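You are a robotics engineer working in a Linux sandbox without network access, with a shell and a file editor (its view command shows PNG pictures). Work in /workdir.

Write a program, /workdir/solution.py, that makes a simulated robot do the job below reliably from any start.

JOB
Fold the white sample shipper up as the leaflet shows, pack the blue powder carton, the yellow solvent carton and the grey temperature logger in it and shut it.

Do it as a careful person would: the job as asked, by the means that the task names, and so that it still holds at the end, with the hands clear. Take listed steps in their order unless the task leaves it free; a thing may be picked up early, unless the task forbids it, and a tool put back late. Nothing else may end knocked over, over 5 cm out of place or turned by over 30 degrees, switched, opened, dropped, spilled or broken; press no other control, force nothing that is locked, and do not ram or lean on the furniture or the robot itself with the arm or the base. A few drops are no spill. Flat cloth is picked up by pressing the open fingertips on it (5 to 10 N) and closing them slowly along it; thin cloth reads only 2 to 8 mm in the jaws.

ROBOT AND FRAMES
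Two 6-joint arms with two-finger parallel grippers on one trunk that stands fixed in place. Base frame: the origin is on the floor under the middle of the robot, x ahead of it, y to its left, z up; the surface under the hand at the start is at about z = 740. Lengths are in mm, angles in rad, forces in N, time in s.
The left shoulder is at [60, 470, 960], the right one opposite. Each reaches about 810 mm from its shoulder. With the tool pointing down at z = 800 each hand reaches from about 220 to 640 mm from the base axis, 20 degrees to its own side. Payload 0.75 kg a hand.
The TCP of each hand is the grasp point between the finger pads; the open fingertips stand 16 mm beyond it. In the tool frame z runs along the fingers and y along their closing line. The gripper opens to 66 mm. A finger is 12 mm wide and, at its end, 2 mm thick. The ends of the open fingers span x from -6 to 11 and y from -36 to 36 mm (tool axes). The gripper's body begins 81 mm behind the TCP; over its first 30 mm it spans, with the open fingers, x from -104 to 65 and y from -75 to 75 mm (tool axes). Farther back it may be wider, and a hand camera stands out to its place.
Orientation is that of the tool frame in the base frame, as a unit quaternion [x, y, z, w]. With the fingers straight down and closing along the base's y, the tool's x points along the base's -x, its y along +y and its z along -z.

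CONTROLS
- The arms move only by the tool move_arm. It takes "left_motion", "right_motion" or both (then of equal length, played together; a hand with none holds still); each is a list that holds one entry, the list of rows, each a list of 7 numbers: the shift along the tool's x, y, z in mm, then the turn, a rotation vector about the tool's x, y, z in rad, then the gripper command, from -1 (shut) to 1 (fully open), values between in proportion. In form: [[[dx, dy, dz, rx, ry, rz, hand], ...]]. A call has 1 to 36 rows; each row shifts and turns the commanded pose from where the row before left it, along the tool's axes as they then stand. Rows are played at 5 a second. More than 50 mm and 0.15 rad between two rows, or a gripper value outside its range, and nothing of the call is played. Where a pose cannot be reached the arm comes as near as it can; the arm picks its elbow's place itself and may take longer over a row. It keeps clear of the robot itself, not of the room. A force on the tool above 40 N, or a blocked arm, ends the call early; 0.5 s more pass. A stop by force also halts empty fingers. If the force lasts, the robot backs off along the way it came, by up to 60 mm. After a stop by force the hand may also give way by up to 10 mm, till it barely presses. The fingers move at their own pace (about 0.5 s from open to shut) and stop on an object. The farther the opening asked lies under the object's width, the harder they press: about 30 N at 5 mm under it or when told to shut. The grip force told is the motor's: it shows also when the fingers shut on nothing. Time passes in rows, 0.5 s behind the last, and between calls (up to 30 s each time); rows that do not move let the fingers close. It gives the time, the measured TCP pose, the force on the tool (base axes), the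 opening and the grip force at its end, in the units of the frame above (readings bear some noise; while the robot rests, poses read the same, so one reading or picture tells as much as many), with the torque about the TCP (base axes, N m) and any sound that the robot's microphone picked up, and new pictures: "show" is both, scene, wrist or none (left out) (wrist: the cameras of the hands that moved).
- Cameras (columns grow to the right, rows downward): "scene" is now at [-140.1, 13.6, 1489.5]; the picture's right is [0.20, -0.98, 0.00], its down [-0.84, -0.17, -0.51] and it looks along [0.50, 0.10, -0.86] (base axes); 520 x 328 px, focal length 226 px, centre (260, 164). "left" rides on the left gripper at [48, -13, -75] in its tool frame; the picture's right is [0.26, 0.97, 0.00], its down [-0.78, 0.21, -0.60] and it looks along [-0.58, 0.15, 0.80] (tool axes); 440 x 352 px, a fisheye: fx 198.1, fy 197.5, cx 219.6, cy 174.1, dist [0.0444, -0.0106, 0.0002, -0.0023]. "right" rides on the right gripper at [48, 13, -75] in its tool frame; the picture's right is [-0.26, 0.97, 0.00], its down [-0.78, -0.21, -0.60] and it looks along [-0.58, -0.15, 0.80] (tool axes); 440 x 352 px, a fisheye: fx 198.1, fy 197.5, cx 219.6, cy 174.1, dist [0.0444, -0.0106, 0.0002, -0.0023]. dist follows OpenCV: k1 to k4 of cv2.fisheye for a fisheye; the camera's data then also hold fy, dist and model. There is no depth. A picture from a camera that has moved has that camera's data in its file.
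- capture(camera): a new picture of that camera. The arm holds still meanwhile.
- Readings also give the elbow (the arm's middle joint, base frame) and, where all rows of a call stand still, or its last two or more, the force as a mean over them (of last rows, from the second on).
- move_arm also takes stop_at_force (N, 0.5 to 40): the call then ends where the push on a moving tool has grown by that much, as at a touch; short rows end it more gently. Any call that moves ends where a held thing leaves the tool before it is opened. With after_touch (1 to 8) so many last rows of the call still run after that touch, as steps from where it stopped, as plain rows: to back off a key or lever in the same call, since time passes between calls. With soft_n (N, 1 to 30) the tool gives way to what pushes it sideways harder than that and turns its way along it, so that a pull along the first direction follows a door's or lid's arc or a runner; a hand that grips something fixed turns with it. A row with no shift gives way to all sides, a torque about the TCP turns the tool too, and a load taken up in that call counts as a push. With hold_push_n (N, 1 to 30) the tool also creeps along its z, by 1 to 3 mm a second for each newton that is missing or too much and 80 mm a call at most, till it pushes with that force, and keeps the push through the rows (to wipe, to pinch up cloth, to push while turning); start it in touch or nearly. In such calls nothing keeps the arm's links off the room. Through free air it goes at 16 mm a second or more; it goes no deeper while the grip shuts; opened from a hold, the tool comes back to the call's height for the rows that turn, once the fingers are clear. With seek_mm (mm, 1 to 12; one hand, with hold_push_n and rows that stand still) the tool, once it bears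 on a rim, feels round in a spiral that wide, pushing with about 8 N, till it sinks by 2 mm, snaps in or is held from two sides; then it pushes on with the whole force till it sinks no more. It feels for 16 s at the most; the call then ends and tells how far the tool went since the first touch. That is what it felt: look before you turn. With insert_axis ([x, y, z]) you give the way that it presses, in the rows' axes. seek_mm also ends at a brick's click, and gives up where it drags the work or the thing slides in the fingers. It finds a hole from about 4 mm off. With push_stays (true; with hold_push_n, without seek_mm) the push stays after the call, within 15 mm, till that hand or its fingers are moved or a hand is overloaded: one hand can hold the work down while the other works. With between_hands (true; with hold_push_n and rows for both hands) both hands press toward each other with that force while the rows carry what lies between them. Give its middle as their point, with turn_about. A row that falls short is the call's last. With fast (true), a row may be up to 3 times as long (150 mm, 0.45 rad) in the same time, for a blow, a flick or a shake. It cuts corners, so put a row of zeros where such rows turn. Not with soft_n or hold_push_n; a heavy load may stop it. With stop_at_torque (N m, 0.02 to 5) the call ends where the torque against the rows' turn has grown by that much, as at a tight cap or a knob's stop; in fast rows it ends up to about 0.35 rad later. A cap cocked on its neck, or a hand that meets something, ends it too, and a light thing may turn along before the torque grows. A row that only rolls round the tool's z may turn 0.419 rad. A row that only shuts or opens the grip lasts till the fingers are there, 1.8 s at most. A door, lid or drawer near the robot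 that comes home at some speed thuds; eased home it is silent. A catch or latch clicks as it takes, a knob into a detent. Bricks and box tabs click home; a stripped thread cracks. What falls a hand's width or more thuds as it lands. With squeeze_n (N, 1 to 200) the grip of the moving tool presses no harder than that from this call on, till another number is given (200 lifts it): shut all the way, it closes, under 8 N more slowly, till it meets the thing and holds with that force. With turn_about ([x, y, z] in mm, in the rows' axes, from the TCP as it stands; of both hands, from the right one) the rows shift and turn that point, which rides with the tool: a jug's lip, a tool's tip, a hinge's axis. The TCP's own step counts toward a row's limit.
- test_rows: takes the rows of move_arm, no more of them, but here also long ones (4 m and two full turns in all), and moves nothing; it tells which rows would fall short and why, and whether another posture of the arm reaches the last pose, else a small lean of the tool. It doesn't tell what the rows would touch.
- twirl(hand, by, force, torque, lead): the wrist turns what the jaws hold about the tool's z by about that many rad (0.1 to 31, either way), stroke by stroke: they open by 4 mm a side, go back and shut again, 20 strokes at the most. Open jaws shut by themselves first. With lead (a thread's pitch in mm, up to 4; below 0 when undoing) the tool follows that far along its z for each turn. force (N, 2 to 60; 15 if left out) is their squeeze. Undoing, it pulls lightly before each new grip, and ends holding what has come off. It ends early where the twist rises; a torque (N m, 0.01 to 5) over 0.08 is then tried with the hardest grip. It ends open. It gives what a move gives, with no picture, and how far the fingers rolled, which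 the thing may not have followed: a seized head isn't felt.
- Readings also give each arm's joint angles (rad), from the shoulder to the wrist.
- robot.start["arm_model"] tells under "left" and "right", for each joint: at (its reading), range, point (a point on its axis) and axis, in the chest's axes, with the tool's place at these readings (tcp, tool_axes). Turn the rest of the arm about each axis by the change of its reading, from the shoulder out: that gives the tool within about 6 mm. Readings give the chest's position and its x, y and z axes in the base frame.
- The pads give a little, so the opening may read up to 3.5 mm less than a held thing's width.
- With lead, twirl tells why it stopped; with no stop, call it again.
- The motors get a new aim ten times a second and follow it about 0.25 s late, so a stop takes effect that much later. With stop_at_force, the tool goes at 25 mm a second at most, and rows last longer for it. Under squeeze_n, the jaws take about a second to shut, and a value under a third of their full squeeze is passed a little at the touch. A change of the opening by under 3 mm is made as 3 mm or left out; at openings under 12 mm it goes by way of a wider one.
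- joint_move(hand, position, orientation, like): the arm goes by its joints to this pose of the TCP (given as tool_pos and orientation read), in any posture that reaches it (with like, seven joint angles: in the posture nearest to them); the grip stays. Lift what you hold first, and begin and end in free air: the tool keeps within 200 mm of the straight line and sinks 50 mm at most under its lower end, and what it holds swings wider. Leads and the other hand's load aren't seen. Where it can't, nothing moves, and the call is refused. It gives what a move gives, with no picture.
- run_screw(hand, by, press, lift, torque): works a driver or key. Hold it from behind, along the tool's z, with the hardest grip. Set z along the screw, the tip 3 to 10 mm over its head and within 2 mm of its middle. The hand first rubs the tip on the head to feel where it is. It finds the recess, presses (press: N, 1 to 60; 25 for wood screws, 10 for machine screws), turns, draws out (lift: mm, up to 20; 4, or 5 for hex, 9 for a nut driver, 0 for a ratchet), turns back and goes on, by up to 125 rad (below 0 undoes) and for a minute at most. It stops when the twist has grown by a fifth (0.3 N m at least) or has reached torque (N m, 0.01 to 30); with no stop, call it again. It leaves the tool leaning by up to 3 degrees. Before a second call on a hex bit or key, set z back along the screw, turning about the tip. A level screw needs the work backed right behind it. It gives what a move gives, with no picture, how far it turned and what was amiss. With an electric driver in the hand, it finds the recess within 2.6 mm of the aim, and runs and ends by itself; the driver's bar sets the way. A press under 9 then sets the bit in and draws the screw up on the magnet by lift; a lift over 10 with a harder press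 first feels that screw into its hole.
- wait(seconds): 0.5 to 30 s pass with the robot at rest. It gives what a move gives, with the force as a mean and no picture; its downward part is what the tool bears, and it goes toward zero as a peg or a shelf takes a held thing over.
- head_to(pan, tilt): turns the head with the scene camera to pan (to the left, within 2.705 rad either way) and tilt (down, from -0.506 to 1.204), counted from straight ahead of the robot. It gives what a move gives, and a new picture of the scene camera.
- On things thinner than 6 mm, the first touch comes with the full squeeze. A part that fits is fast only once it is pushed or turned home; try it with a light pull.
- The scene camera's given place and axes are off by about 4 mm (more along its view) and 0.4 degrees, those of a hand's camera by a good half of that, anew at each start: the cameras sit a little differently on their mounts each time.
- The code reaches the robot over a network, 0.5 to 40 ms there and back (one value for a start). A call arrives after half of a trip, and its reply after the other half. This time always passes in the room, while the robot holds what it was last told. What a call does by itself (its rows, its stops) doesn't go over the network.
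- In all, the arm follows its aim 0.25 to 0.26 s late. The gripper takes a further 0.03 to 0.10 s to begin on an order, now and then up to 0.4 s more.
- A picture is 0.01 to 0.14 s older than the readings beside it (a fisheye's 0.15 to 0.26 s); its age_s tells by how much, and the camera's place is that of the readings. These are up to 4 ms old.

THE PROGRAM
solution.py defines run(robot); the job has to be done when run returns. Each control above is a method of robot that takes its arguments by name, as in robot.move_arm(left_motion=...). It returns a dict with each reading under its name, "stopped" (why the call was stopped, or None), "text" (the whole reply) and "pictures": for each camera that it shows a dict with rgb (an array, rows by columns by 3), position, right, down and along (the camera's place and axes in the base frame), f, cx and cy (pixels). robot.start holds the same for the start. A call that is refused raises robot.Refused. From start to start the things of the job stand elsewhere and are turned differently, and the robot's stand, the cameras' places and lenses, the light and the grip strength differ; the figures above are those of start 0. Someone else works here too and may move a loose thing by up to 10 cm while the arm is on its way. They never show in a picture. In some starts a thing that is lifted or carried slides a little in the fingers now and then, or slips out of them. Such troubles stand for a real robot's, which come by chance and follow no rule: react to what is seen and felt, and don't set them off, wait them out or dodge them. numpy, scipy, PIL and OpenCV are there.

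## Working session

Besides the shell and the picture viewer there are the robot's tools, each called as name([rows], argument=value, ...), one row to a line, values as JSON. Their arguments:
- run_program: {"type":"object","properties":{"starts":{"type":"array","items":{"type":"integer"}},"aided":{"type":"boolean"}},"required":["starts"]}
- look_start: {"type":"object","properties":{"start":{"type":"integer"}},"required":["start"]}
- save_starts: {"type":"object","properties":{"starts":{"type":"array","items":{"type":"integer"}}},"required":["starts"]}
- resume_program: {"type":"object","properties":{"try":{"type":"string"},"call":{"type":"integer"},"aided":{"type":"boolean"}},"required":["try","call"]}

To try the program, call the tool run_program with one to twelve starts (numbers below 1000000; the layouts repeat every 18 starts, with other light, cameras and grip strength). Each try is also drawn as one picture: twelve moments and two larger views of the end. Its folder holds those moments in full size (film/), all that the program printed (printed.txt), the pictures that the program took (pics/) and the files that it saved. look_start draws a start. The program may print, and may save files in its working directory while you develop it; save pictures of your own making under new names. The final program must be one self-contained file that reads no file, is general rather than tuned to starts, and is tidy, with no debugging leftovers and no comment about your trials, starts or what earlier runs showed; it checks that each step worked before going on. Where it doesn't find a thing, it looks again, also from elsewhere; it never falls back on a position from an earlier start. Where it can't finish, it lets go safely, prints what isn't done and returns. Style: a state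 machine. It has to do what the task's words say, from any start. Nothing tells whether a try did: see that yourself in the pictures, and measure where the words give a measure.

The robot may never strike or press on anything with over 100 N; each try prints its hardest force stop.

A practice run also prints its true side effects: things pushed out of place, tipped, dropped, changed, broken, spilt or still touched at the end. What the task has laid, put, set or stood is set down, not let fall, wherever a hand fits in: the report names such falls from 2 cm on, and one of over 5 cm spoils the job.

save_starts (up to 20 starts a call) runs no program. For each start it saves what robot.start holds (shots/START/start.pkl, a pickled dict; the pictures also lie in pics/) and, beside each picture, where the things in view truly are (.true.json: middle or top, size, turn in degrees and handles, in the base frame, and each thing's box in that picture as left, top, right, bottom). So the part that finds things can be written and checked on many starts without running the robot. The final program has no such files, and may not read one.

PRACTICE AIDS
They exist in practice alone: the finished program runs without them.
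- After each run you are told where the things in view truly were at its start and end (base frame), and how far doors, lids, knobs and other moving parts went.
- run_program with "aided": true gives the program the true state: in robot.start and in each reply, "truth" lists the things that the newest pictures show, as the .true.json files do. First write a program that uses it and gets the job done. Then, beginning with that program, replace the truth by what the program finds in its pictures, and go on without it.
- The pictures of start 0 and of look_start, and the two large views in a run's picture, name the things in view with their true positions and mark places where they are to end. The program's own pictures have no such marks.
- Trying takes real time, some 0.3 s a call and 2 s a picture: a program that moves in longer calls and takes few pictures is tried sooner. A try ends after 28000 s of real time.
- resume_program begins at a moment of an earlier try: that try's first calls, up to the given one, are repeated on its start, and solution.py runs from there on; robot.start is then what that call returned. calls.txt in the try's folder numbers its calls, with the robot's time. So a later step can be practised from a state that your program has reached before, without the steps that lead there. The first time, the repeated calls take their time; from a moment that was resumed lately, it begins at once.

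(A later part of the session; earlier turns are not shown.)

```bash
cd /workdir && ls && wc -l fin/* && cat b.sh && cat fin/a_geo.py
```

```text
b.sh
calfit.py
clear.py
dry.py
dry2.py
e1.py
e10.py
e11.py
e12.py
e13.py
e14.py
e15.py
e1b.py
e2.py
e3.py
e4.py
e5.py
e6.py
e7.py
e8.py
e9.py
fast.py
fin
flatfit.py
fric.py
fric2.py
fric3.py
harness.py
lay.py
m.sh
mk.sh
mo.py
mont.py
p1.py
p2.py
pics
plan.py
refine.py
runs
shots
solution.py
src
start0
t1.py
t2.py
t3.py
t4.py
t5.py
t6.py
t7.py
tmp
tv.py
vis.py
  286 fin/a_geo.py
  432 fin/b_vis.py
  268 fin/c_arm.py
  210 fin/d_cell.py
  213 fin/e_ops.py
  469 fin/f_job.py
 1878 total
#!/bin/bash
# ./b.sh            -> final program ; ./b.sh "OPTS" -> practice build with harness
cd /workdir; : > solution.py
for f in fin/[a-f]_*.py; do [ -s solution.py ] && printf '\n\n' >> solution.py; cat $f >> solution.py; done
if [ -n "$1" ]; then printf '\n\nOPT = dict(%s)\n' "$1" >> solution.py; cat harness.py >> solution.py; fi
python3 -c "import ast;ast.parse(open('solution.py').read())" && wc -l solution.py
"""Fold the sample shipper, pack the two cartons and the logger in it and shut it.

Lengths are in mm, angles in degrees and forces in N. The box frame has its origin under the
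middle of the shipper's base, x along the long side and y toward the lid.
"""
import collections
import contextlib
import copy
import enum
import functools
import itertools

import cv2
import numpy as np
from scipy.spatial import ConvexHull
from scipy.spatial.transform import Rotation

TABLE = 740.0
CARD = 2.9
UP = np.array([0.0, 0.0, 1.0])
RAD = np.pi / 180


# ---------------------------------------------------------------------------- geometry

def sin(angle):
    return np.sin(angle * RAD)


def cos(angle):
    return np.cos(angle * RAD)


def bearing(vector):
    return np.arctan2(vector[1], vector[0]) / RAD


def wrap(angle, period=360):
    return (angle + period / 2) % period - period / 2


def level(angle):
    """The horizontal unit vector with this bearing."""
    return np.array([cos(angle), sin(angle), 0.0])


def unit(vectors):
    return vectors / (np.linalg.norm(vectors, axis=-1, keepdims=True) + 1e-9)


def rot(vector):
    """Rotation matrix of a rotation vector."""
    return cv2.Rodrigues(np.asarray(vector, float) * RAD)[0]


def rotvec(matrix):
    return Rotation.from_matrix(matrix).as_rotvec() / RAD


def rx(angle):
    return rot([angle, 0, 0])


def ry(angle):
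    return rot([0, angle, 0])


def rz(angle):
    return rot([0, 0, angle])


class Pose:
    """A rigid transform; `pose @ x` applies it to another pose or to points."""

    def __init__(self, p=(0, 0, 0), R=np.eye(3)):
        self.p, self.R = np.array(p, float), R

    def __matmul__(self, other):
        if isinstance(other, Pose):
            return Pose(self @ other.p, self.R @ other.R)
        return np.asarray(other, float) @ self.R.T + self.p

    def inverse(self):
        return Pose(-self.p @ self.R, self.R.T)

    def shifted(self, shift):
        return Pose(self.p + shift, self.R)

    def toward(self, other, part):
        turn = rotvec(self.R.T @ other.R)
        return Pose(self.p + (other.p - self.p) * part, self.R @ rot(turn * part))

    def distance(self, other):
        """Length of the shift and size of the turn that lead to the other pose."""
        return np.linalg.norm(other.p - self.p), np.linalg.norm(rotvec(self.R.T @ other.R))


def about(point, R):
    """The turn R about a point."""
    return Pose(point - R @ np.asarray(point, float), R)


def on_table(x, y, yaw):
    return Pose((x, y, TABLE), rz(yaw))


# ---------------------------------------------------------------------------- kinematics

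SIGN = {'left': -1.0, 'right': 1.0}
JOINT_LOW = np.array([-173.0, -102.0, 29.0, -173.0, 8.0, -173.0])
JOINT_HIGH = np.array([173.0, 68.3, 176.0, 173.0, 124.0, 173.0])
UPPER_ARM, FOREARM, HAND = np.array([60.0, 0.0, 300.0]), 300.0, 199.7


def shoulder(side):
    return np.array([60.0, -470.0 * SIGN[side], 960.0])


def chain(side, q):
    """The tool's pose, the joints' axes and a point on each axis."""
    sign, origin = SIGN[side], shoulder(side)
    waist = rz(sign * q[0])
    upper = waist @ ry(q[1])
    lower = upper @ ry(q[2])
    rolled = lower @ rz(sign * q[3])
    bent = rolled @ ry(q[4])
    elbow = origin + upper @ UPPER_ARM
    wrist = elbow + lower[:, 2] * FOREARM
    axes = np.array([sign * UP, waist[:, 1], waist[:, 1], sign * lower[:, 2], rolled[:, 1], sign * bent[:, 2]])
    tool = Pose(wrist + bent[:, 2] * HAND, bent @ rz(sign * q[5]))
    return tool, axes, np.array([origin, origin, elbow, wrist, wrist, wrist])


def forward(side, q):
    return chain(side, q)[0]


def inverse(side, tool):
    """Joint angles with the elbow up, or None where the wrist is too far away."""
    sign, upper = SIGN[side], np.linalg.norm(UPPER_ARM)
    wrist = tool.p - tool.R[:, 2] * HAND - shoulder(side)
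    bend_cos = (wrist @ wrist - upper ** 2 - FOREARM ** 2) / (2 * upper * FOREARM)
    if abs(bend_cos) > 1:
        return None
    bend, crank = np.arccos(bend_cos) / RAD, bearing(UPPER_ARM[::-2])
    lift = bearing([wrist[2], np.hypot(*wrist[:2])]) - bearing([upper + FOREARM * bend_cos, FOREARM * sin(bend)])
    rest = (rz(bearing(wrist)) @ ry(lift + bend)).T @ tool.R
    return np.array([sign * bearing(wrist), lift - crank, bend + crank, sign * bearing(rest[:, 2]),
                     np.arccos(np.clip(rest[2, 2], -1, 1)) / RAD, sign * bearing([-rest[2, 0], rest[2, 1]])])


def read_tool(reply, side):
    return Pose(reply[side + '_tool_pos'], Rotation.from_quat(reply[side + '_orientation']).as_matrix())


# ---------------------------------------------------------------------------- the things

def symmetric(half):
    return half + mirrored(half)


def mirrored(outline):
    return [(-x, y) for x, y in outline[::-1]]


SIDE = [(86.5, -55.7), (130, -55.7), (130, 55.7), (86.5, 55.7)]
FRONT_EAR = [(90, -111), (118.5, -111), (128.1, -91.7), (128.1, -55.6), (90, -55.6)]
BACK_EAR = [(90, 55.8), (128.1, 55.8), (128.1, 85.4), (118.2, 105.6), (90, 105.6)]
WING = [(81.9, 108.2), (91.4, 110.7), (98.1, 116.1), (106.6, 126.7), (117.5, 146.5), (117.5, 189.7), (81.9, 203.2)]
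INNER_WALL = [(31, -149.9), (32, -152.9), (63, -152.9), (64, -149.9), (81.4, -149.9), (84.2, -108.8)]

# panel: its parent, a point on its crease, the way it points when flat, its outline when flat
SHIPPER = {
    'base': (None, (0, 0), (0, 0), symmetric([(86.5, -59), (86.5, 59)])),
    'left side': ('base', (-86.5, 0), (-1, 0), mirrored(SIDE)),
    'right side': ('base', (86.5, 0), (1, 0), SIDE),
    'left front ear': ('left side', (0, -55.6), (0, -1), mirrored(FRONT_EAR)),
    'right front ear': ('right side', (0, -55.6), (0, -1), FRONT_EAR),
    'left back ear': ('left side', (0, 55.8), (0, 1), mirrored(BACK_EAR)),
    'right back ear': ('right side', (0, 55.8), (0, 1), BACK_EAR),
    'front wall': ('base', (0, -59), (0, -1), symmetric([(88.3, -102), (88.3, -59)])),
    'wall top': ('front wall', (0, -102), (0, -1), symmetric([(84.5, -108.8), (84.5, -102)])),
    'inner wall': ('wall top', (0, -108.8), (0, -1), symmetric(INNER_WALL)),
    'back wall': ('base', (0, 59), (0, 1), symmetric([(87, 59), (87, 102.2)])),
    'lid': ('back wall', (0, 102.2), (0, 1), symmetric([(83, 102.2), (83, 210.2)])),
    'left wing': ('lid', (-81.9, 0), (-1, 0), mirrored(WING)),
    'right wing': ('lid', (81.9, 0), (1, 0), WING),
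    'flap': ('lid', (0, 210.2), (0, 1), symmetric([(77.7, 210.2), (65.9, 244.9)])),
}
BLANK_MIDDLE = np.array([0.0, 46.0, 0.0])
ITEM_SIZES = {'blue carton': (58, 32, 31), 'yellow carton': (58, 32, 31), 'logger': (62, 34, 18)}


class Body:
    """A tree of hinged flat panels on the table; `state` holds x, y, yaw and the hinge angles."""

    def __init__(self, name, panels, thickness):
        self.name, self.panels, self.thickness = name, panels, thickness
        self.hinges = [panel for panel in panels if panels[panel][0]]
        self.state = dict.fromkeys(['x', 'y', 'yaw'] + self.hinges, 0.0)
        self.doubt = dict.fromkeys(self.state, 0.05)
        self.rims = {panel: self._rim(panel) for panel in panels}
        self.stencils = {panel: self._stencil(panel) for panel in panels}

    def _rim(self, panel, spacing=5):
        """Points along a panel's outline, its direction there, and whether it is a cut edge."""
        outline = np.array([(x, y, 0) for x, y in self.panels[panel][3]], float)
        points, ways = [], []
        for start, end in zip(outline, np.roll(outline, -1, 0)):
            count = int(np.linalg.norm(end - start) / spacing)
            points += [start + (end - start) * (k + 0.5) / count for k in range(count)]
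            ways += [unit(end - start)] * count
        points, cut = np.array(points), np.ones(len(points), bool)
        for hinge in self.hinges:
            parent, point, way, _ = self.panels[hinge]
            if panel in (hinge, parent):
                cut &= abs((points[:, :2] - point) @ way) > 1.5
        return points, np.array(ways), cut

    def _stencil(self, panel):
        """The panel as a mask with one pixel to the mm, and the place of its first pixel."""
        outline = np.array(self.panels[panel][3], float)
        corner = outline.min(0) - 2
        mask = np.zeros((np.ptp(outline, axis=0)[::-1] + 5).astype(int), np.uint8)
        cv2.fillPoly(mask, [((outline - corner) * 8).astype(np.int32)], 1, shift=3)
        return mask.astype(np.float32), corner

    def __getitem__(self, key):
        return self.state[key]

    def copy(self):
        twin = copy.copy(self)
        twin.state, twin.doubt = dict(self.state), dict(self.doubt)
        return twin

    def expect(self, values, doubt):
        """Take these values as the best guess, with a standard deviation."""
        self.state.update(values)
        self.doubt.update(dict.fromkeys(values, doubt))

    def loosen(self, keys, slack):
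        for key in keys:
            self.doubt[key] = np.hypot(self.doubt[key], slack)

    @property
    def pose(self):
        return on_table(self['x'], self['y'], self['yaw'])

    def put(self, pose):
        self.state.update(x=pose.p[0], y=pose.p[1], yaw=bearing(pose.R[:, 0]))

    def crease(self, panel):
        """A point and the axis of a panel's hinge when flat."""
        _, point, way, _ = self.panels[panel]
        return np.array([*point, self.thickness / 2]), np.array([way[1], -way[0], 0.0])

    def frames(self, changes=None):
        """For each panel, the transform from the flat blank to the robot's base frame."""
        state = {**self.state, **(changes or {})}
        frames = {}
        for panel, (parent, *_) in self.panels.items():
            if parent is None:
                frames[panel] = on_table(state['x'], state['y'], state['yaw'])
            else:
                point, axis = self.crease(panel)
                frames[panel] = frames[parent] @ about(point, rot(axis * state[panel]))
        return frames

    def carries(self, hinge, panel):
        return panel is not None and (panel == hinge or self.carries(hinge, self.panels[panel][0]))

    def points(self, changes=None):
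        """Points all over the panels, in the base frame."""
        frames, clouds = self.frames(changes), []
        for panel, (mask, corner) in self.stencils.items():
            rim, inside = self.rims[panel][0], np.argwhere(mask[6::12, 6::12])[:, ::-1] * 12 + 6 + corner
            top = np.vstack([rim, np.c_[inside, np.zeros(len(inside))]]) + UP * self.thickness
            clouds.append(frames[panel] @ np.vstack([rim, top]))
        return np.vstack(clouds)


def make_item(name):
    length, width, height = ITEM_SIZES[name]
    outline = symmetric([(length / 2, -width / 2), (length / 2, width / 2)])
    return Body(name, {'base': (None, (0, 0), (0, 0), outline)}, height)
```

```bash
cd /workdir && cat fin/f_job.py
```

```text
# ---------------------------------------------------------------------------- the job

class State(enum.Enum):
    """The steps of the job; each value says what is left undone if the job ends there."""

    SURVEY = 'finding the blank'
    CALIBRATE = 'calibrating the arms'
    CLEAR = 'moving the items out of the way'
    PLACE = 'bringing the blank between the hands'
    SIDES = 'raising the sides'
    FRONT_EARS = 'folding the front ears in'
    BACK_EARS = 'folding the back ears in'
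    FRONT_WALL = 'raising the front wall'
    LOCK = 'locking the inner wall'
    LID = 'raising the lid'
    TUCKS = 'folding the wings and the flap'
    PACK = 'packing the items'
    SHUT = 'shutting the lid'
    CHECK = 'checking the shipper'
    DONE = 'nothing'


PARKING_Y = -205
FOLLOWS = 0.75
WALL_GRIP_X = 22
FRONT_EARS_STATION = (371, -32, 0)
BACK_EARS_STATION = (375, 40, 0)
FRONT_WALL_STATION = (375, 40, 0)
SLOTS = {'blue carton': -50, 'yellow carton': -4, 'logger': 46}
ROLLED = {'left side': 89, 'right side': 89, 'left front ear': 89, 'right front ear': 89,
          'front wall': 90, 'wall top': 82, 'inner wall': 97}
SHUT = {'back wall': 88, 'lid': 92, 'flap': 87}
WALL_GUESSES = [{'front wall': angle, 'wall top': bend, 'inner wall': bend}
                for angle in range(0, 91, 10) for bend in range(0, 91, 10)]

# guesses at the hinges that a step may have left at any angle when it went wrong
AT_STAKE = {
    State.SIDES: [sweep('left side'), sweep('right side')],
    State.FRONT_EARS: [sweep('left side', 'left front ear'), sweep('right side', 'right front ear')],
    State.BACK_EARS: [sweep('left side', 'left back ear'), sweep('right side', 'right back ear')],
    State.FRONT_WALL: [WALL_GUESSES, sweep('left side')],
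    State.LOCK: [WALL_GUESSES],
    State.LID: [sweep('back wall', 'lid'), sweep('right wing')],
    State.TUCKS: [sweep('back wall', 'lid'), sweep('right wing'), sweep('left wing'), sweep('flap')],
    State.SHUT: [sweep('back wall', 'lid'), sweep('flap')],
}


class Job(Workcell):
    """One method for each state; it does its step, checks it and gives the next state."""

    def __init__(self, robot):
        super().__init__(robot)
        self.state, self.packed, self.holding_tray = State.SURVEY, {}, False

    # ------------------------------------------------------------------------ getting ready

    def survey(self):
        for arm in self.rig.arms:
            self.rig.settle(arm, arm.rest)
        for pan in HEAD_PANS:
            view = self.overview(pan)
            self.box.expect({'x': 420, 'y': 200, 'yaw': 0}, 200)
            try:
                self.find_box(view, 260, 180)
            except Setback:
                continue
            self.table = Table(view, self.box)
            self.eyes.brink = self.table.front
            return State.CALIBRATE
        raise Setback('the blank is not to be seen')

    def calibrate_arms(self):
        self.calibrate(3)
        return State.CLEAR

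    def room(self, point, item):
        """How far the other items are from a point."""
        return min(np.linalg.norm(other.pose.p - point) for other in self.items.values() if other is not item)

    def parked(self, item):
        return item.points()[:, 1].max() < PARKING_Y and item['x'] > 280 and self.room(item.pose.p, item) > 62

    def free_places(self, item, xs, ys):
        spots = [(x, y) for y in ys for x in xs
                 if self.table.margin((x, y)) > 36 and self.room((x, y, TABLE), item) > 78]
        return [on_table(x, y, yaw) for x, y in spots[:8] for yaw in (0, 180, 30, 210, -30, 150)]

    def clear(self):
        self.find_items(SLOTS)
        in_the_way = [item for item in self.items.values() if not self.parked(item)]
        if not in_the_way:
            return State.PLACE
        item = min(in_the_way, key=lambda item: item['y'])
        try:
            carry = Carry(self, self.right, item, self.free_places(item, range(310, 600, 15), (-244, -330)), 42)
        except Unreachable:
            carry = Carry(self, self.left, item, self.free_places(item, range(300, 460, 30), (-30, 20)), 42)
        carry.run()
        self.withdraw()
        return State.CLEAR

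    def drag(self, goal):
        """Draw the blank's middle to a goal with one fingertip."""
        to_box = self.box.pose.R.T
        spot = BLANK_MIDDLE + to_box @ [np.clip(340 - (self.box.pose @ BLANK_MIDDLE)[0], -50, 50), 0, 0]
        self.hold_down(self.left, spot[:2], 180 - self.box['yaw'], (to_box @ [0, 15, 0])[:2], 10)
        self.feel(self.left, CARD)
        shift = goal - self.box.pose @ BLANK_MIDDLE
        self.rig.play(self.left.path().by(shift, 18).pause(2))
        self.box.expect({'x': self.box['x'] + shift[0], 'y': self.box['y'] + shift[1]}, 20)
        self.lift_off(self.left)
        self.find_box(self.overview(), 60, 30)

    def stroke(self, goal, turn):
        """Turn the blank with a fingertip of each hand while its middle goes to a goal."""
        def tips(arm, part, height):
            middle = self.box.pose @ BLANK_MIDDLE * (1 - part) + goal * part
            spot = middle - arm.sign * 75 * level(90 + turn * (part - 0.5)) + UP * height
            return tips_at(spot, pointing(180, (np.interp(spot[0], (370, 500), (0, -25)), -20 * arm.sign)))

        arms = self.rig.arms
        self.track(self.look(*(self.route(arm, tips(arm, 0, 70), 0) for arm in arms)))
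        self.rig.play(*(arm.path().line(tips(arm, 0, 15)).line(tips(arm, 0, CARD), 6) for arm in arms))
        self.rig.play(*(arm.path().press(-10 * UP) for arm in arms), squeeze_n=200)
        for arm in arms:
            self.feel(arm, CARD)
        travel = np.linalg.norm(goal - self.box.pose @ BLANK_MIDDLE) + abs(turn) * 75 * RAD
        paths = [arm.path() for arm in arms]
        for part, path in itertools.product(steps_to(0, travel, 9) / travel, paths):
            drag = unit(tips(path.arm, part, 0).p - tips(path.arm, part - 0.01, 0).p)
            path.to(tips(path.arm, part, CARD), 3 * drag - 10 * UP)
        self.rig.play(*(path.pause(2) for path in paths))
        yaw = self.box['yaw'] + turn * FOLLOWS
        self.box.expect(dict(zip(POSE_KEYS, (*(goal - rz(yaw) @ BLANK_MIDDLE)[:2], yaw))), 8)
        views = self.look(*(arm.path().press(NO_FORCE, 2).back(70) for arm in arms))
        self.find_box(views['scene'], 30, 25)
        self.track(views)

    def slide(self, x, y, yaw):
        """Bring the blank to a station while its middle panels still lie flat."""
        goal = on_table(x, y, yaw) @ BLANK_MIDDLE
        turning_place = np.array([np.clip(self.table.back - 245, 310, 430), 45, TABLE])
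        for _ in range(12):
            middle, turn = self.box.pose @ BLANK_MIDDLE, wrap(yaw - self.box['yaw'])
            target = turning_place if abs(turn) > 62 else goal
            if abs(turn) < 4 and np.linalg.norm(goal - middle) < 9:
                return self.withdraw()
            if np.linalg.norm(target - middle) > 110 or np.linalg.norm(middle - shoulder('right')) > 760:
                self.withdraw()
                self.drag(turning_place)
            else:
                self.stroke(target, np.clip(turn / FOLLOWS, -62, 62))
        raise Setback('the blank does not follow the fingertips')

    def sides_station(self):
        return np.clip(self.table.back - 255, 335, 400), 0, -55

    def place(self):
        self.slide(*self.sides_station())
        self.calibrate(5)
        return State.SIDES

    # ------------------------------------------------------------------------ the tray

    def sides(self):
        for worker, holder in (self.rig.arms, self.rig.arms[::-1]):
            if self.box[worker.side + ' side'] < 70:
                self.slide(*self.sides_station())
                self.hold_down(holder, (holder.sign * 30, SideWall.Y), -90, (holder.sign * 20, 0), 22)
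                SideWall(self, worker).work()
                self.lift_off(holder)
                self.withdraw()
        return State.FRONT_EARS

    def ears(self, worker, end, y):
        for side, sign in SIGN.items():
            ear = f'{side} {end} ear'
            if self.box[ear] < 72:
                pinch = Pinch(self, worker, ear, (sign * 111.5, y), 90 + 90 * sign, worker.sign)
                pinch.take(30, {side + ' side': 86})
                pinch.fold(150, {side + ' side': 86})
                if self.box[ear] < 72:
                    raise Setback(f'the {ear} has sprung back')

    def front_ears(self):
        self.slide(*FRONT_EARS_STATION)
        self.hold_down(self.left, (0, 165), 90, (0, 20))
        self.ears(self.right, 'front', -89)
        self.lift_off(self.left)
        self.withdraw()
        return State.BACK_EARS

    def back_ears(self):
        self.slide(*BACK_EARS_STATION)
        self.hold_down(self.right, (0, -120), 180, (0, -25))
        self.ears(self.left, 'back', 86)
        self.lift_off(self.right)
        self.withdraw()
        return State.FRONT_WALL

    def rock(self, top=42):
        """Tip the blank up by its left side, so that the table bends the front wall and leaves it raised."""
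        pinch = Pinch(self, self.left, 'left side', (-113, 15), -15, 1, 15)
        pinch.take(30, {'left side': 88})
        hinge = self.box.pose @ np.array([0, -59, 0])
        tipped = lambda angle: about(hinge, rot(level(self.box['yaw']) * angle)) @ pinch.pose()
        for first, last, rows in ((0, top, 25), (top, 0, 0)):
            path = self.left.path()
            for angle in steps_to(first, last, 4):
                path.line(tipped(angle))
            self.rig.play(path.pause(rows))
        self.box.loosen(['left side'], 6)
        self.track(pinch.release(), [{'front wall': angle} for angle in (0, 15, 28)])

    def front_wall(self):
        """Push the front wall up, roll the inner wall over it and bring its tabs to their slots."""
        self.slide(*FRONT_WALL_STATION)
        if self.box['front wall'] < 12:
            self.rock()
        if self.box['front wall'] < 12:
            raise Setback('the front wall stays down')
        self.hold_down(self.left, (0, 47), -90, (0, 36))
        arm, in_box = self.right, self.box.pose.R
        finger = lambda y, z, width, lean=0: self.over((WALL_GRIP_X, y, z), 180, (0, -lean), width / 2)
        under = lambda angle, width, lean: finger(-63 - np.interp(angle, (0, 40), (86, 79)) * cos(angle),
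                                                  1 + np.interp(angle, (0, 40), (86, 79)) * sin(angle), width, lean)
        start = max(3, min(self.box['front wall'], 50) - 14)
        self.track(self.look(self.route(arm, finger(-180, 70, 0, 25), 0)))
        path = arm.path().line(finger(-180, 25, 0, 25)).line(under(start, 0, 25), 10)
        for angle in steps_to(start, 88, 7):
            width, lean = np.interp(angle, (55, 88), (0, 46)), np.interp(angle, (35, 88), (25, 0))
            path.grip(width).line(under(angle, width, lean), force=in_box @ [0, 1.5 * sin(angle), 1.5 * cos(angle)])
        path.grip(OPEN)
        for angle in range(0, 91, 15):
            y, z = -60 + angle / 45 + 35 * sin(angle) - 1.5 * cos(angle), 44.4 + 35 * cos(angle) + 1.5 * sin(angle)
            path.line(finger(y, z, OPEN), force=in_box @ [0, 3 * cos(angle), -3 * sin(angle)])
        for angle in range(10, 51, 10):
            y, z = -52.5 + 36 * cos(angle) + 1.5 * sin(angle), 44.4 - 36 * sin(angle) + 1.5 * cos(angle)
            width = min(OPEN, y - np.interp(angle, (0, 30, 50), (-88, -90, -74)))
            path.grip(width).line(finger(y, z, width), force=in_box @ [0, -5 * sin(angle), -5 * cos(angle)])
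        self.rig.play(path.grip(38).line(finger(-28, 10, 38), 3, in_box @ [0, -2, -4]).pause(2))
        self.rig.play(arm.path().grip(30).line(finger(-32, 10, 30), force=NO_FORCE).grip(0).line(finger(-50.7, 10, 9.7), 2).pause(4))
        if not 6 < self.rig.opening(arm) < 13:
            raise Setback('the inner wall is not folded against the front wall')
        self.box.expect({**ROLLED, 'wall top': 65, 'inner wall': 114}, 3)
        self.holding_tray = True
        return State.LOCK

    def press_rim(self, arm, x, heading, lean=(0, 0)):
        """Press on the top of the front wall, which drives the tabs home."""
        at = lambda z: self.over((x, RIM_Y + 2, z), heading, lean)
        self.track(self.look(self.route(arm, at(RIM_Z + 45), 0)))
        path = arm.path().line(at(RIM_Z + 12)).line(at(RIM_Z + 3), 3)
        for push in (6, 12, 20):
            path.line(at(RIM_Z + 3 - push / 6), force=-push * UP).pause(2)
        self.rig.play(path)

    def lock(self):
        """Press the tabs into their slots while the right hand loosely holds the double wall together."""
        if not self.holding_tray:
            return State.FRONT_WALL
        self.rig.play(self.right.path().pause(4), squeeze_n=5)
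        self.lift_off(self.left)
        clicks = self.rig.clicks
        self.press_rim(self.left, -62, -90, (-22, 8))
        if self.rig.clicks == clicks:
            raise Setback('the tabs have not clicked home')
        self.rig.play(self.right.path().grip(40, 3), squeeze_n=200)
        self.box.expect(ROLLED, 2)
        self.lift_off(self.left, self.right)
        self.holding_tray = False
        self.withdraw()
        return State.LID

    # ------------------------------------------------------------------------ the lid

    def on_wall(self, z=20):
        return self.over((0, RIM_Y, z), 180)

    def move_tray(self, x, y, yaw):
        """Pinch the front wall with the right hand, and slide the tray to a station."""
        arm = self.right
        if not self.holding_tray:
            self.track(self.look(self.route(arm, self.on_wall(85), 36)))
            self.rig.play(arm.path().line(self.on_wall(), 12).grip(0, 4), squeeze_n=200)
            if not 6 < self.rig.opening(arm) < 13:
                raise Setback('the front wall is not between the fingers')
            self.holding_tray = True
        self.box.expect({'x': x, 'y': y, 'yaw': self.box['yaw'] + wrap(yaw - self.box['yaw'])}, 2)
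        self.track(self.look(arm.path().press(-4 * UP, 1).line(self.on_wall(), 10)))

    def let_tray_go(self):
        self.rig.play(self.right.path().grip(30, 3).press(NO_FORCE, 1).back(65))
        self.holding_tray = False

    def wing(self, sign):
        side = 'left' if sign < 0 else 'right'
        return Pinch(self, self.left, side + ' wing', (sign * 109, 181), -90 - 28 * sign, -1)

    def lid(self):
        """Tip the tray to get the lid off the table, take it by a wing, raise it and fold that wing."""
        if self.box['back wall'] > 30:
            return State.TUCKS
        self.move_tray(385, 10, 32)
        edge = self.box.pose @ np.array([0, -60.5, 0])
        tipped = lambda angle: about(edge, rot(level(self.box['yaw']) * angle))
        path, pinch, start = self.right.path().press(NO_FORCE, 1), self.wing(1), self.box['back wall']
        for angle in steps_to(0, 22, 3):
            path.line(tipped(angle) @ self.on_wall())
        self.rig.play(path)
        pinch.take(56, carried=tipped(22))
        left, right = self.left.path(), self.right.path()
        for part in steps_to(0, 1, 0.06):
            tilt = tipped(22 * max(0, 1 - 2 * part))
            left.to(tilt @ pinch.pose({'back wall': start + (90 - start) * part}))
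            right.to(tilt @ self.on_wall(), -4 * part * UP)
        self.rig.play(left, right)
        self.rig.wait(6)
        path = self.left.path()
        for angle in steps_to(90, 52, 5):
            path.line(pinch.pose({'back wall': angle}))
        self.rig.play(path)
        self.box.expect({'back wall': 44}, 5)
        pinch.fold(153, {'back wall': 52})
        return State.TUCKS

    def tucks(self):
        flap = Pinch(self, self.left, 'flap', (-45, 232), -55, -1)
        for pinch, top, wall, station in ((self.wing(1), 153, 52, (385, 10, 32)), (self.wing(-1), 153, 52, (385, 18, -40)),
                                          (flap, 103, 46, (385, 18, -40))):
            if self.box[pinch.panel] < SPRING_BACK * top - 16:
                if abs(wrap(station[2] - self.box['yaw'])) > 10 or not self.holding_tray:
                    self.rig.play(self.route(self.left, self.left.rest))
                    self.move_tray(*station)
                pinch.take(50)
                pinch.fold(top, {'back wall': wall})
                return State.TUCKS
        self.rig.play(self.route(self.left, self.left.rest))
        self.move_tray(385, -30, 0)
        self.let_tray_go()
        self.press_rim(self.right, 0, 90)
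        self.lift_off(self.right)
        self.withdraw()
        return State.PACK

    def peer_in(self, item):
        """Look for an item in the tray; tell whether it is there."""
        view = self.look(self.route(self.right, self.over((0, -15, 110), 90), OPEN))['right']
        self.withdraw()
        item.state.update(x=self.box['x'], y=self.box['y'])
        return match_item(view, item, 72, self.box.pose) > 0.3

    def pack(self):
        waiting = [name for name in SLOTS if name not in self.packed]
        if not waiting:
            return State.SHUT
        for name, place in self.packed.items():
            self.items[name].put(self.box.pose @ place)
        name = waiting[0]
        try:
            self.find_items(waiting)
        except Setback:
            if not self.peer_in(self.items[name]):
                raise
        item = self.items[name]
        goals = [self.box.pose @ Pose((SLOTS[name], y, CARD), rz(yaw)) for y in (2, 18, -12) for yaw in (90, -90)]
        views = Carry(self, self.right, item, goals, 56).run()
        if match_item(views['right'], item, 9, self.box.pose) < 0:
            raise Setback(f'the {name} is not in the tray')
        self.packed[name] = self.box.pose.inverse() @ item.pose
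        self.track(views)
        self.withdraw()
        return State.PACK

    def shut(self):
        """Bring the lid down with the left hand and tuck the flap in with the right."""
        left, right, rig = self.left, self.right, self.rig

        def outside(panel, y, changes, gap=0):
            return self.box.pose.inverse() @ (self.box.frames(changes)[panel] @ np.array([0, y, -gap]))

        def on_lid(wall, lid, lean=40, width=55, gap=0):
            return self.over(outside('lid', 150, {'back wall': wall, 'lid': lid}, gap), 180, (0, lean), -width / 2 - 2)

        def on_flap(lid, flap, gap=0):
            return self.over(outside('flap', 231, {'back wall': 90, 'lid': lid, 'flap': flap}, gap), 180, (0, -42), 2)

        on_rim = lambda back, z: self.over((0, RIM_Y - back, z), 180, (0, -52), -2)
        on_top = lambda y, z: self.over((0, y, z), 180, (0, -20))
        wall, lid = self.box['back wall'] - 3, self.box['lid']
        behind = self.over((0, 230, 85), 180, (0, 69))
        self.track(self.look(self.route(right, on_rim(10, 90), 0), self.route(left, behind, 0)))
        in_box = self.box.pose.R
        rig.play(right.path().line(on_rim(0, 56)).line(on_rim(0, RIM_Z), 4).press(-20 * UP))
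        path = left.path().line(on_lid(wall, lid, 69, 0, 2), 12)
        for part in steps_to(0, 1, 0.125):
            path.line(on_lid(wall + (90 - wall) * part, lid + (10 - lid) * part, 69 - 24 * part, 0))
        for angle in steps_to(10, 58, 5.5):
            width, lean = np.interp(angle, (10, 40), (0, 55)), np.interp(angle, (10, 40), (45, 40))
            path.grip(width).line(on_lid(90, angle, lean, width), force=in_box @ [0, -3 * cos(angle), -3 * sin(angle)])
        rig.play(path)
        rig.play(right.path().press(NO_FORCE, 2).line(on_rim(8, 52), 4).line(on_rim(40, 56)))
        rig.play(left.path().line(on_lid(90, 65), 2, -3 * UP).pause(2))
        path = right.path().line(on_flap(65, 50, 14)).line(on_flap(65, 58), 5)
        for angle in steps_to(58, 112, 7):
            path.line(on_flap(65, angle), force=in_box @ [0, 5, 0])
        rig.play(path)
        lowering, tucking = left.path(), right.path()
        for angle in steps_to(65, 76, 2.2):
            lowering.to(on_lid(90, angle))
            tucking.to(on_flap(angle, 112 - 0.6 * (angle - 65)))
        rig.play(lowering, tucking)
        path = right.path().press(NO_FORCE, 2).by(in_box @ [0, -20, 12], 7).line(on_top(-50, 100)).line(on_top(-35, 75))
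        rig.play(path.line(on_top(-38, 49), 5, -6 * UP).pause(4))
        self.lift_off(left)
        self.lift_off(right)
        self.box.expect(SHUT, 4)
        self.withdraw()
        return State.CHECK

    def check(self):
        self.rig.wait(5)
        self.inspect(*AT_STAKE[State.SHUT])
        return State.DONE if self.box['back wall'] + self.box['lid'] > 172 else State.SHUT

    # ------------------------------------------------------------------------ the state machine

    def let_go(self):
        """Open whatever pinches, and draw both hands back."""
        self.holding_tray = False
        for arm in self.rig.arms:
            opening = self.rig.opening(arm)
            self.rig.regain(arm, min(OPEN, opening + 16) if opening > 0.8 else 0)

    def recover(self):
        self.let_go()
        if self.table is not None:
            self.withdraw()
            self.find_box(self.overview(), 110, 40)
            if self.state in AT_STAKE:
                self.inspect(*AT_STAKE[self.state])

    def run(self):
        steps = {State.SURVEY: self.survey, State.CALIBRATE: self.calibrate_arms, State.CLEAR: self.clear,
                 State.PLACE: self.place, State.SIDES: self.sides, State.FRONT_EARS: self.front_ears,
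                 State.BACK_EARS: self.back_ears, State.FRONT_WALL: self.front_wall, State.LOCK: self.lock,
                 State.LID: self.lid, State.TUCKS: self.tucks, State.PACK: self.pack, State.SHUT: self.shut,
                 State.CHECK: self.check}
        visits, upset = collections.Counter(), False
        while self.state is not State.DONE and visits[self.state] < 12:
            visits[self.state] += 1
            try:
                if upset:
                    self.recover()
                self.state, upset = steps[self.state](), False
            except Setback as setback:
                print(f'Setback while {self.state.value}: {setback}.')
                upset = True
        if self.state is State.DONE:
            print('The shipper is folded, packed and shut.')
        else:
            with contextlib.suppress(Setback):
                self.let_go()
            print(f'Not done: {self.state.value} and all that follows.')


def run(robot):
    Job(robot).run()
```

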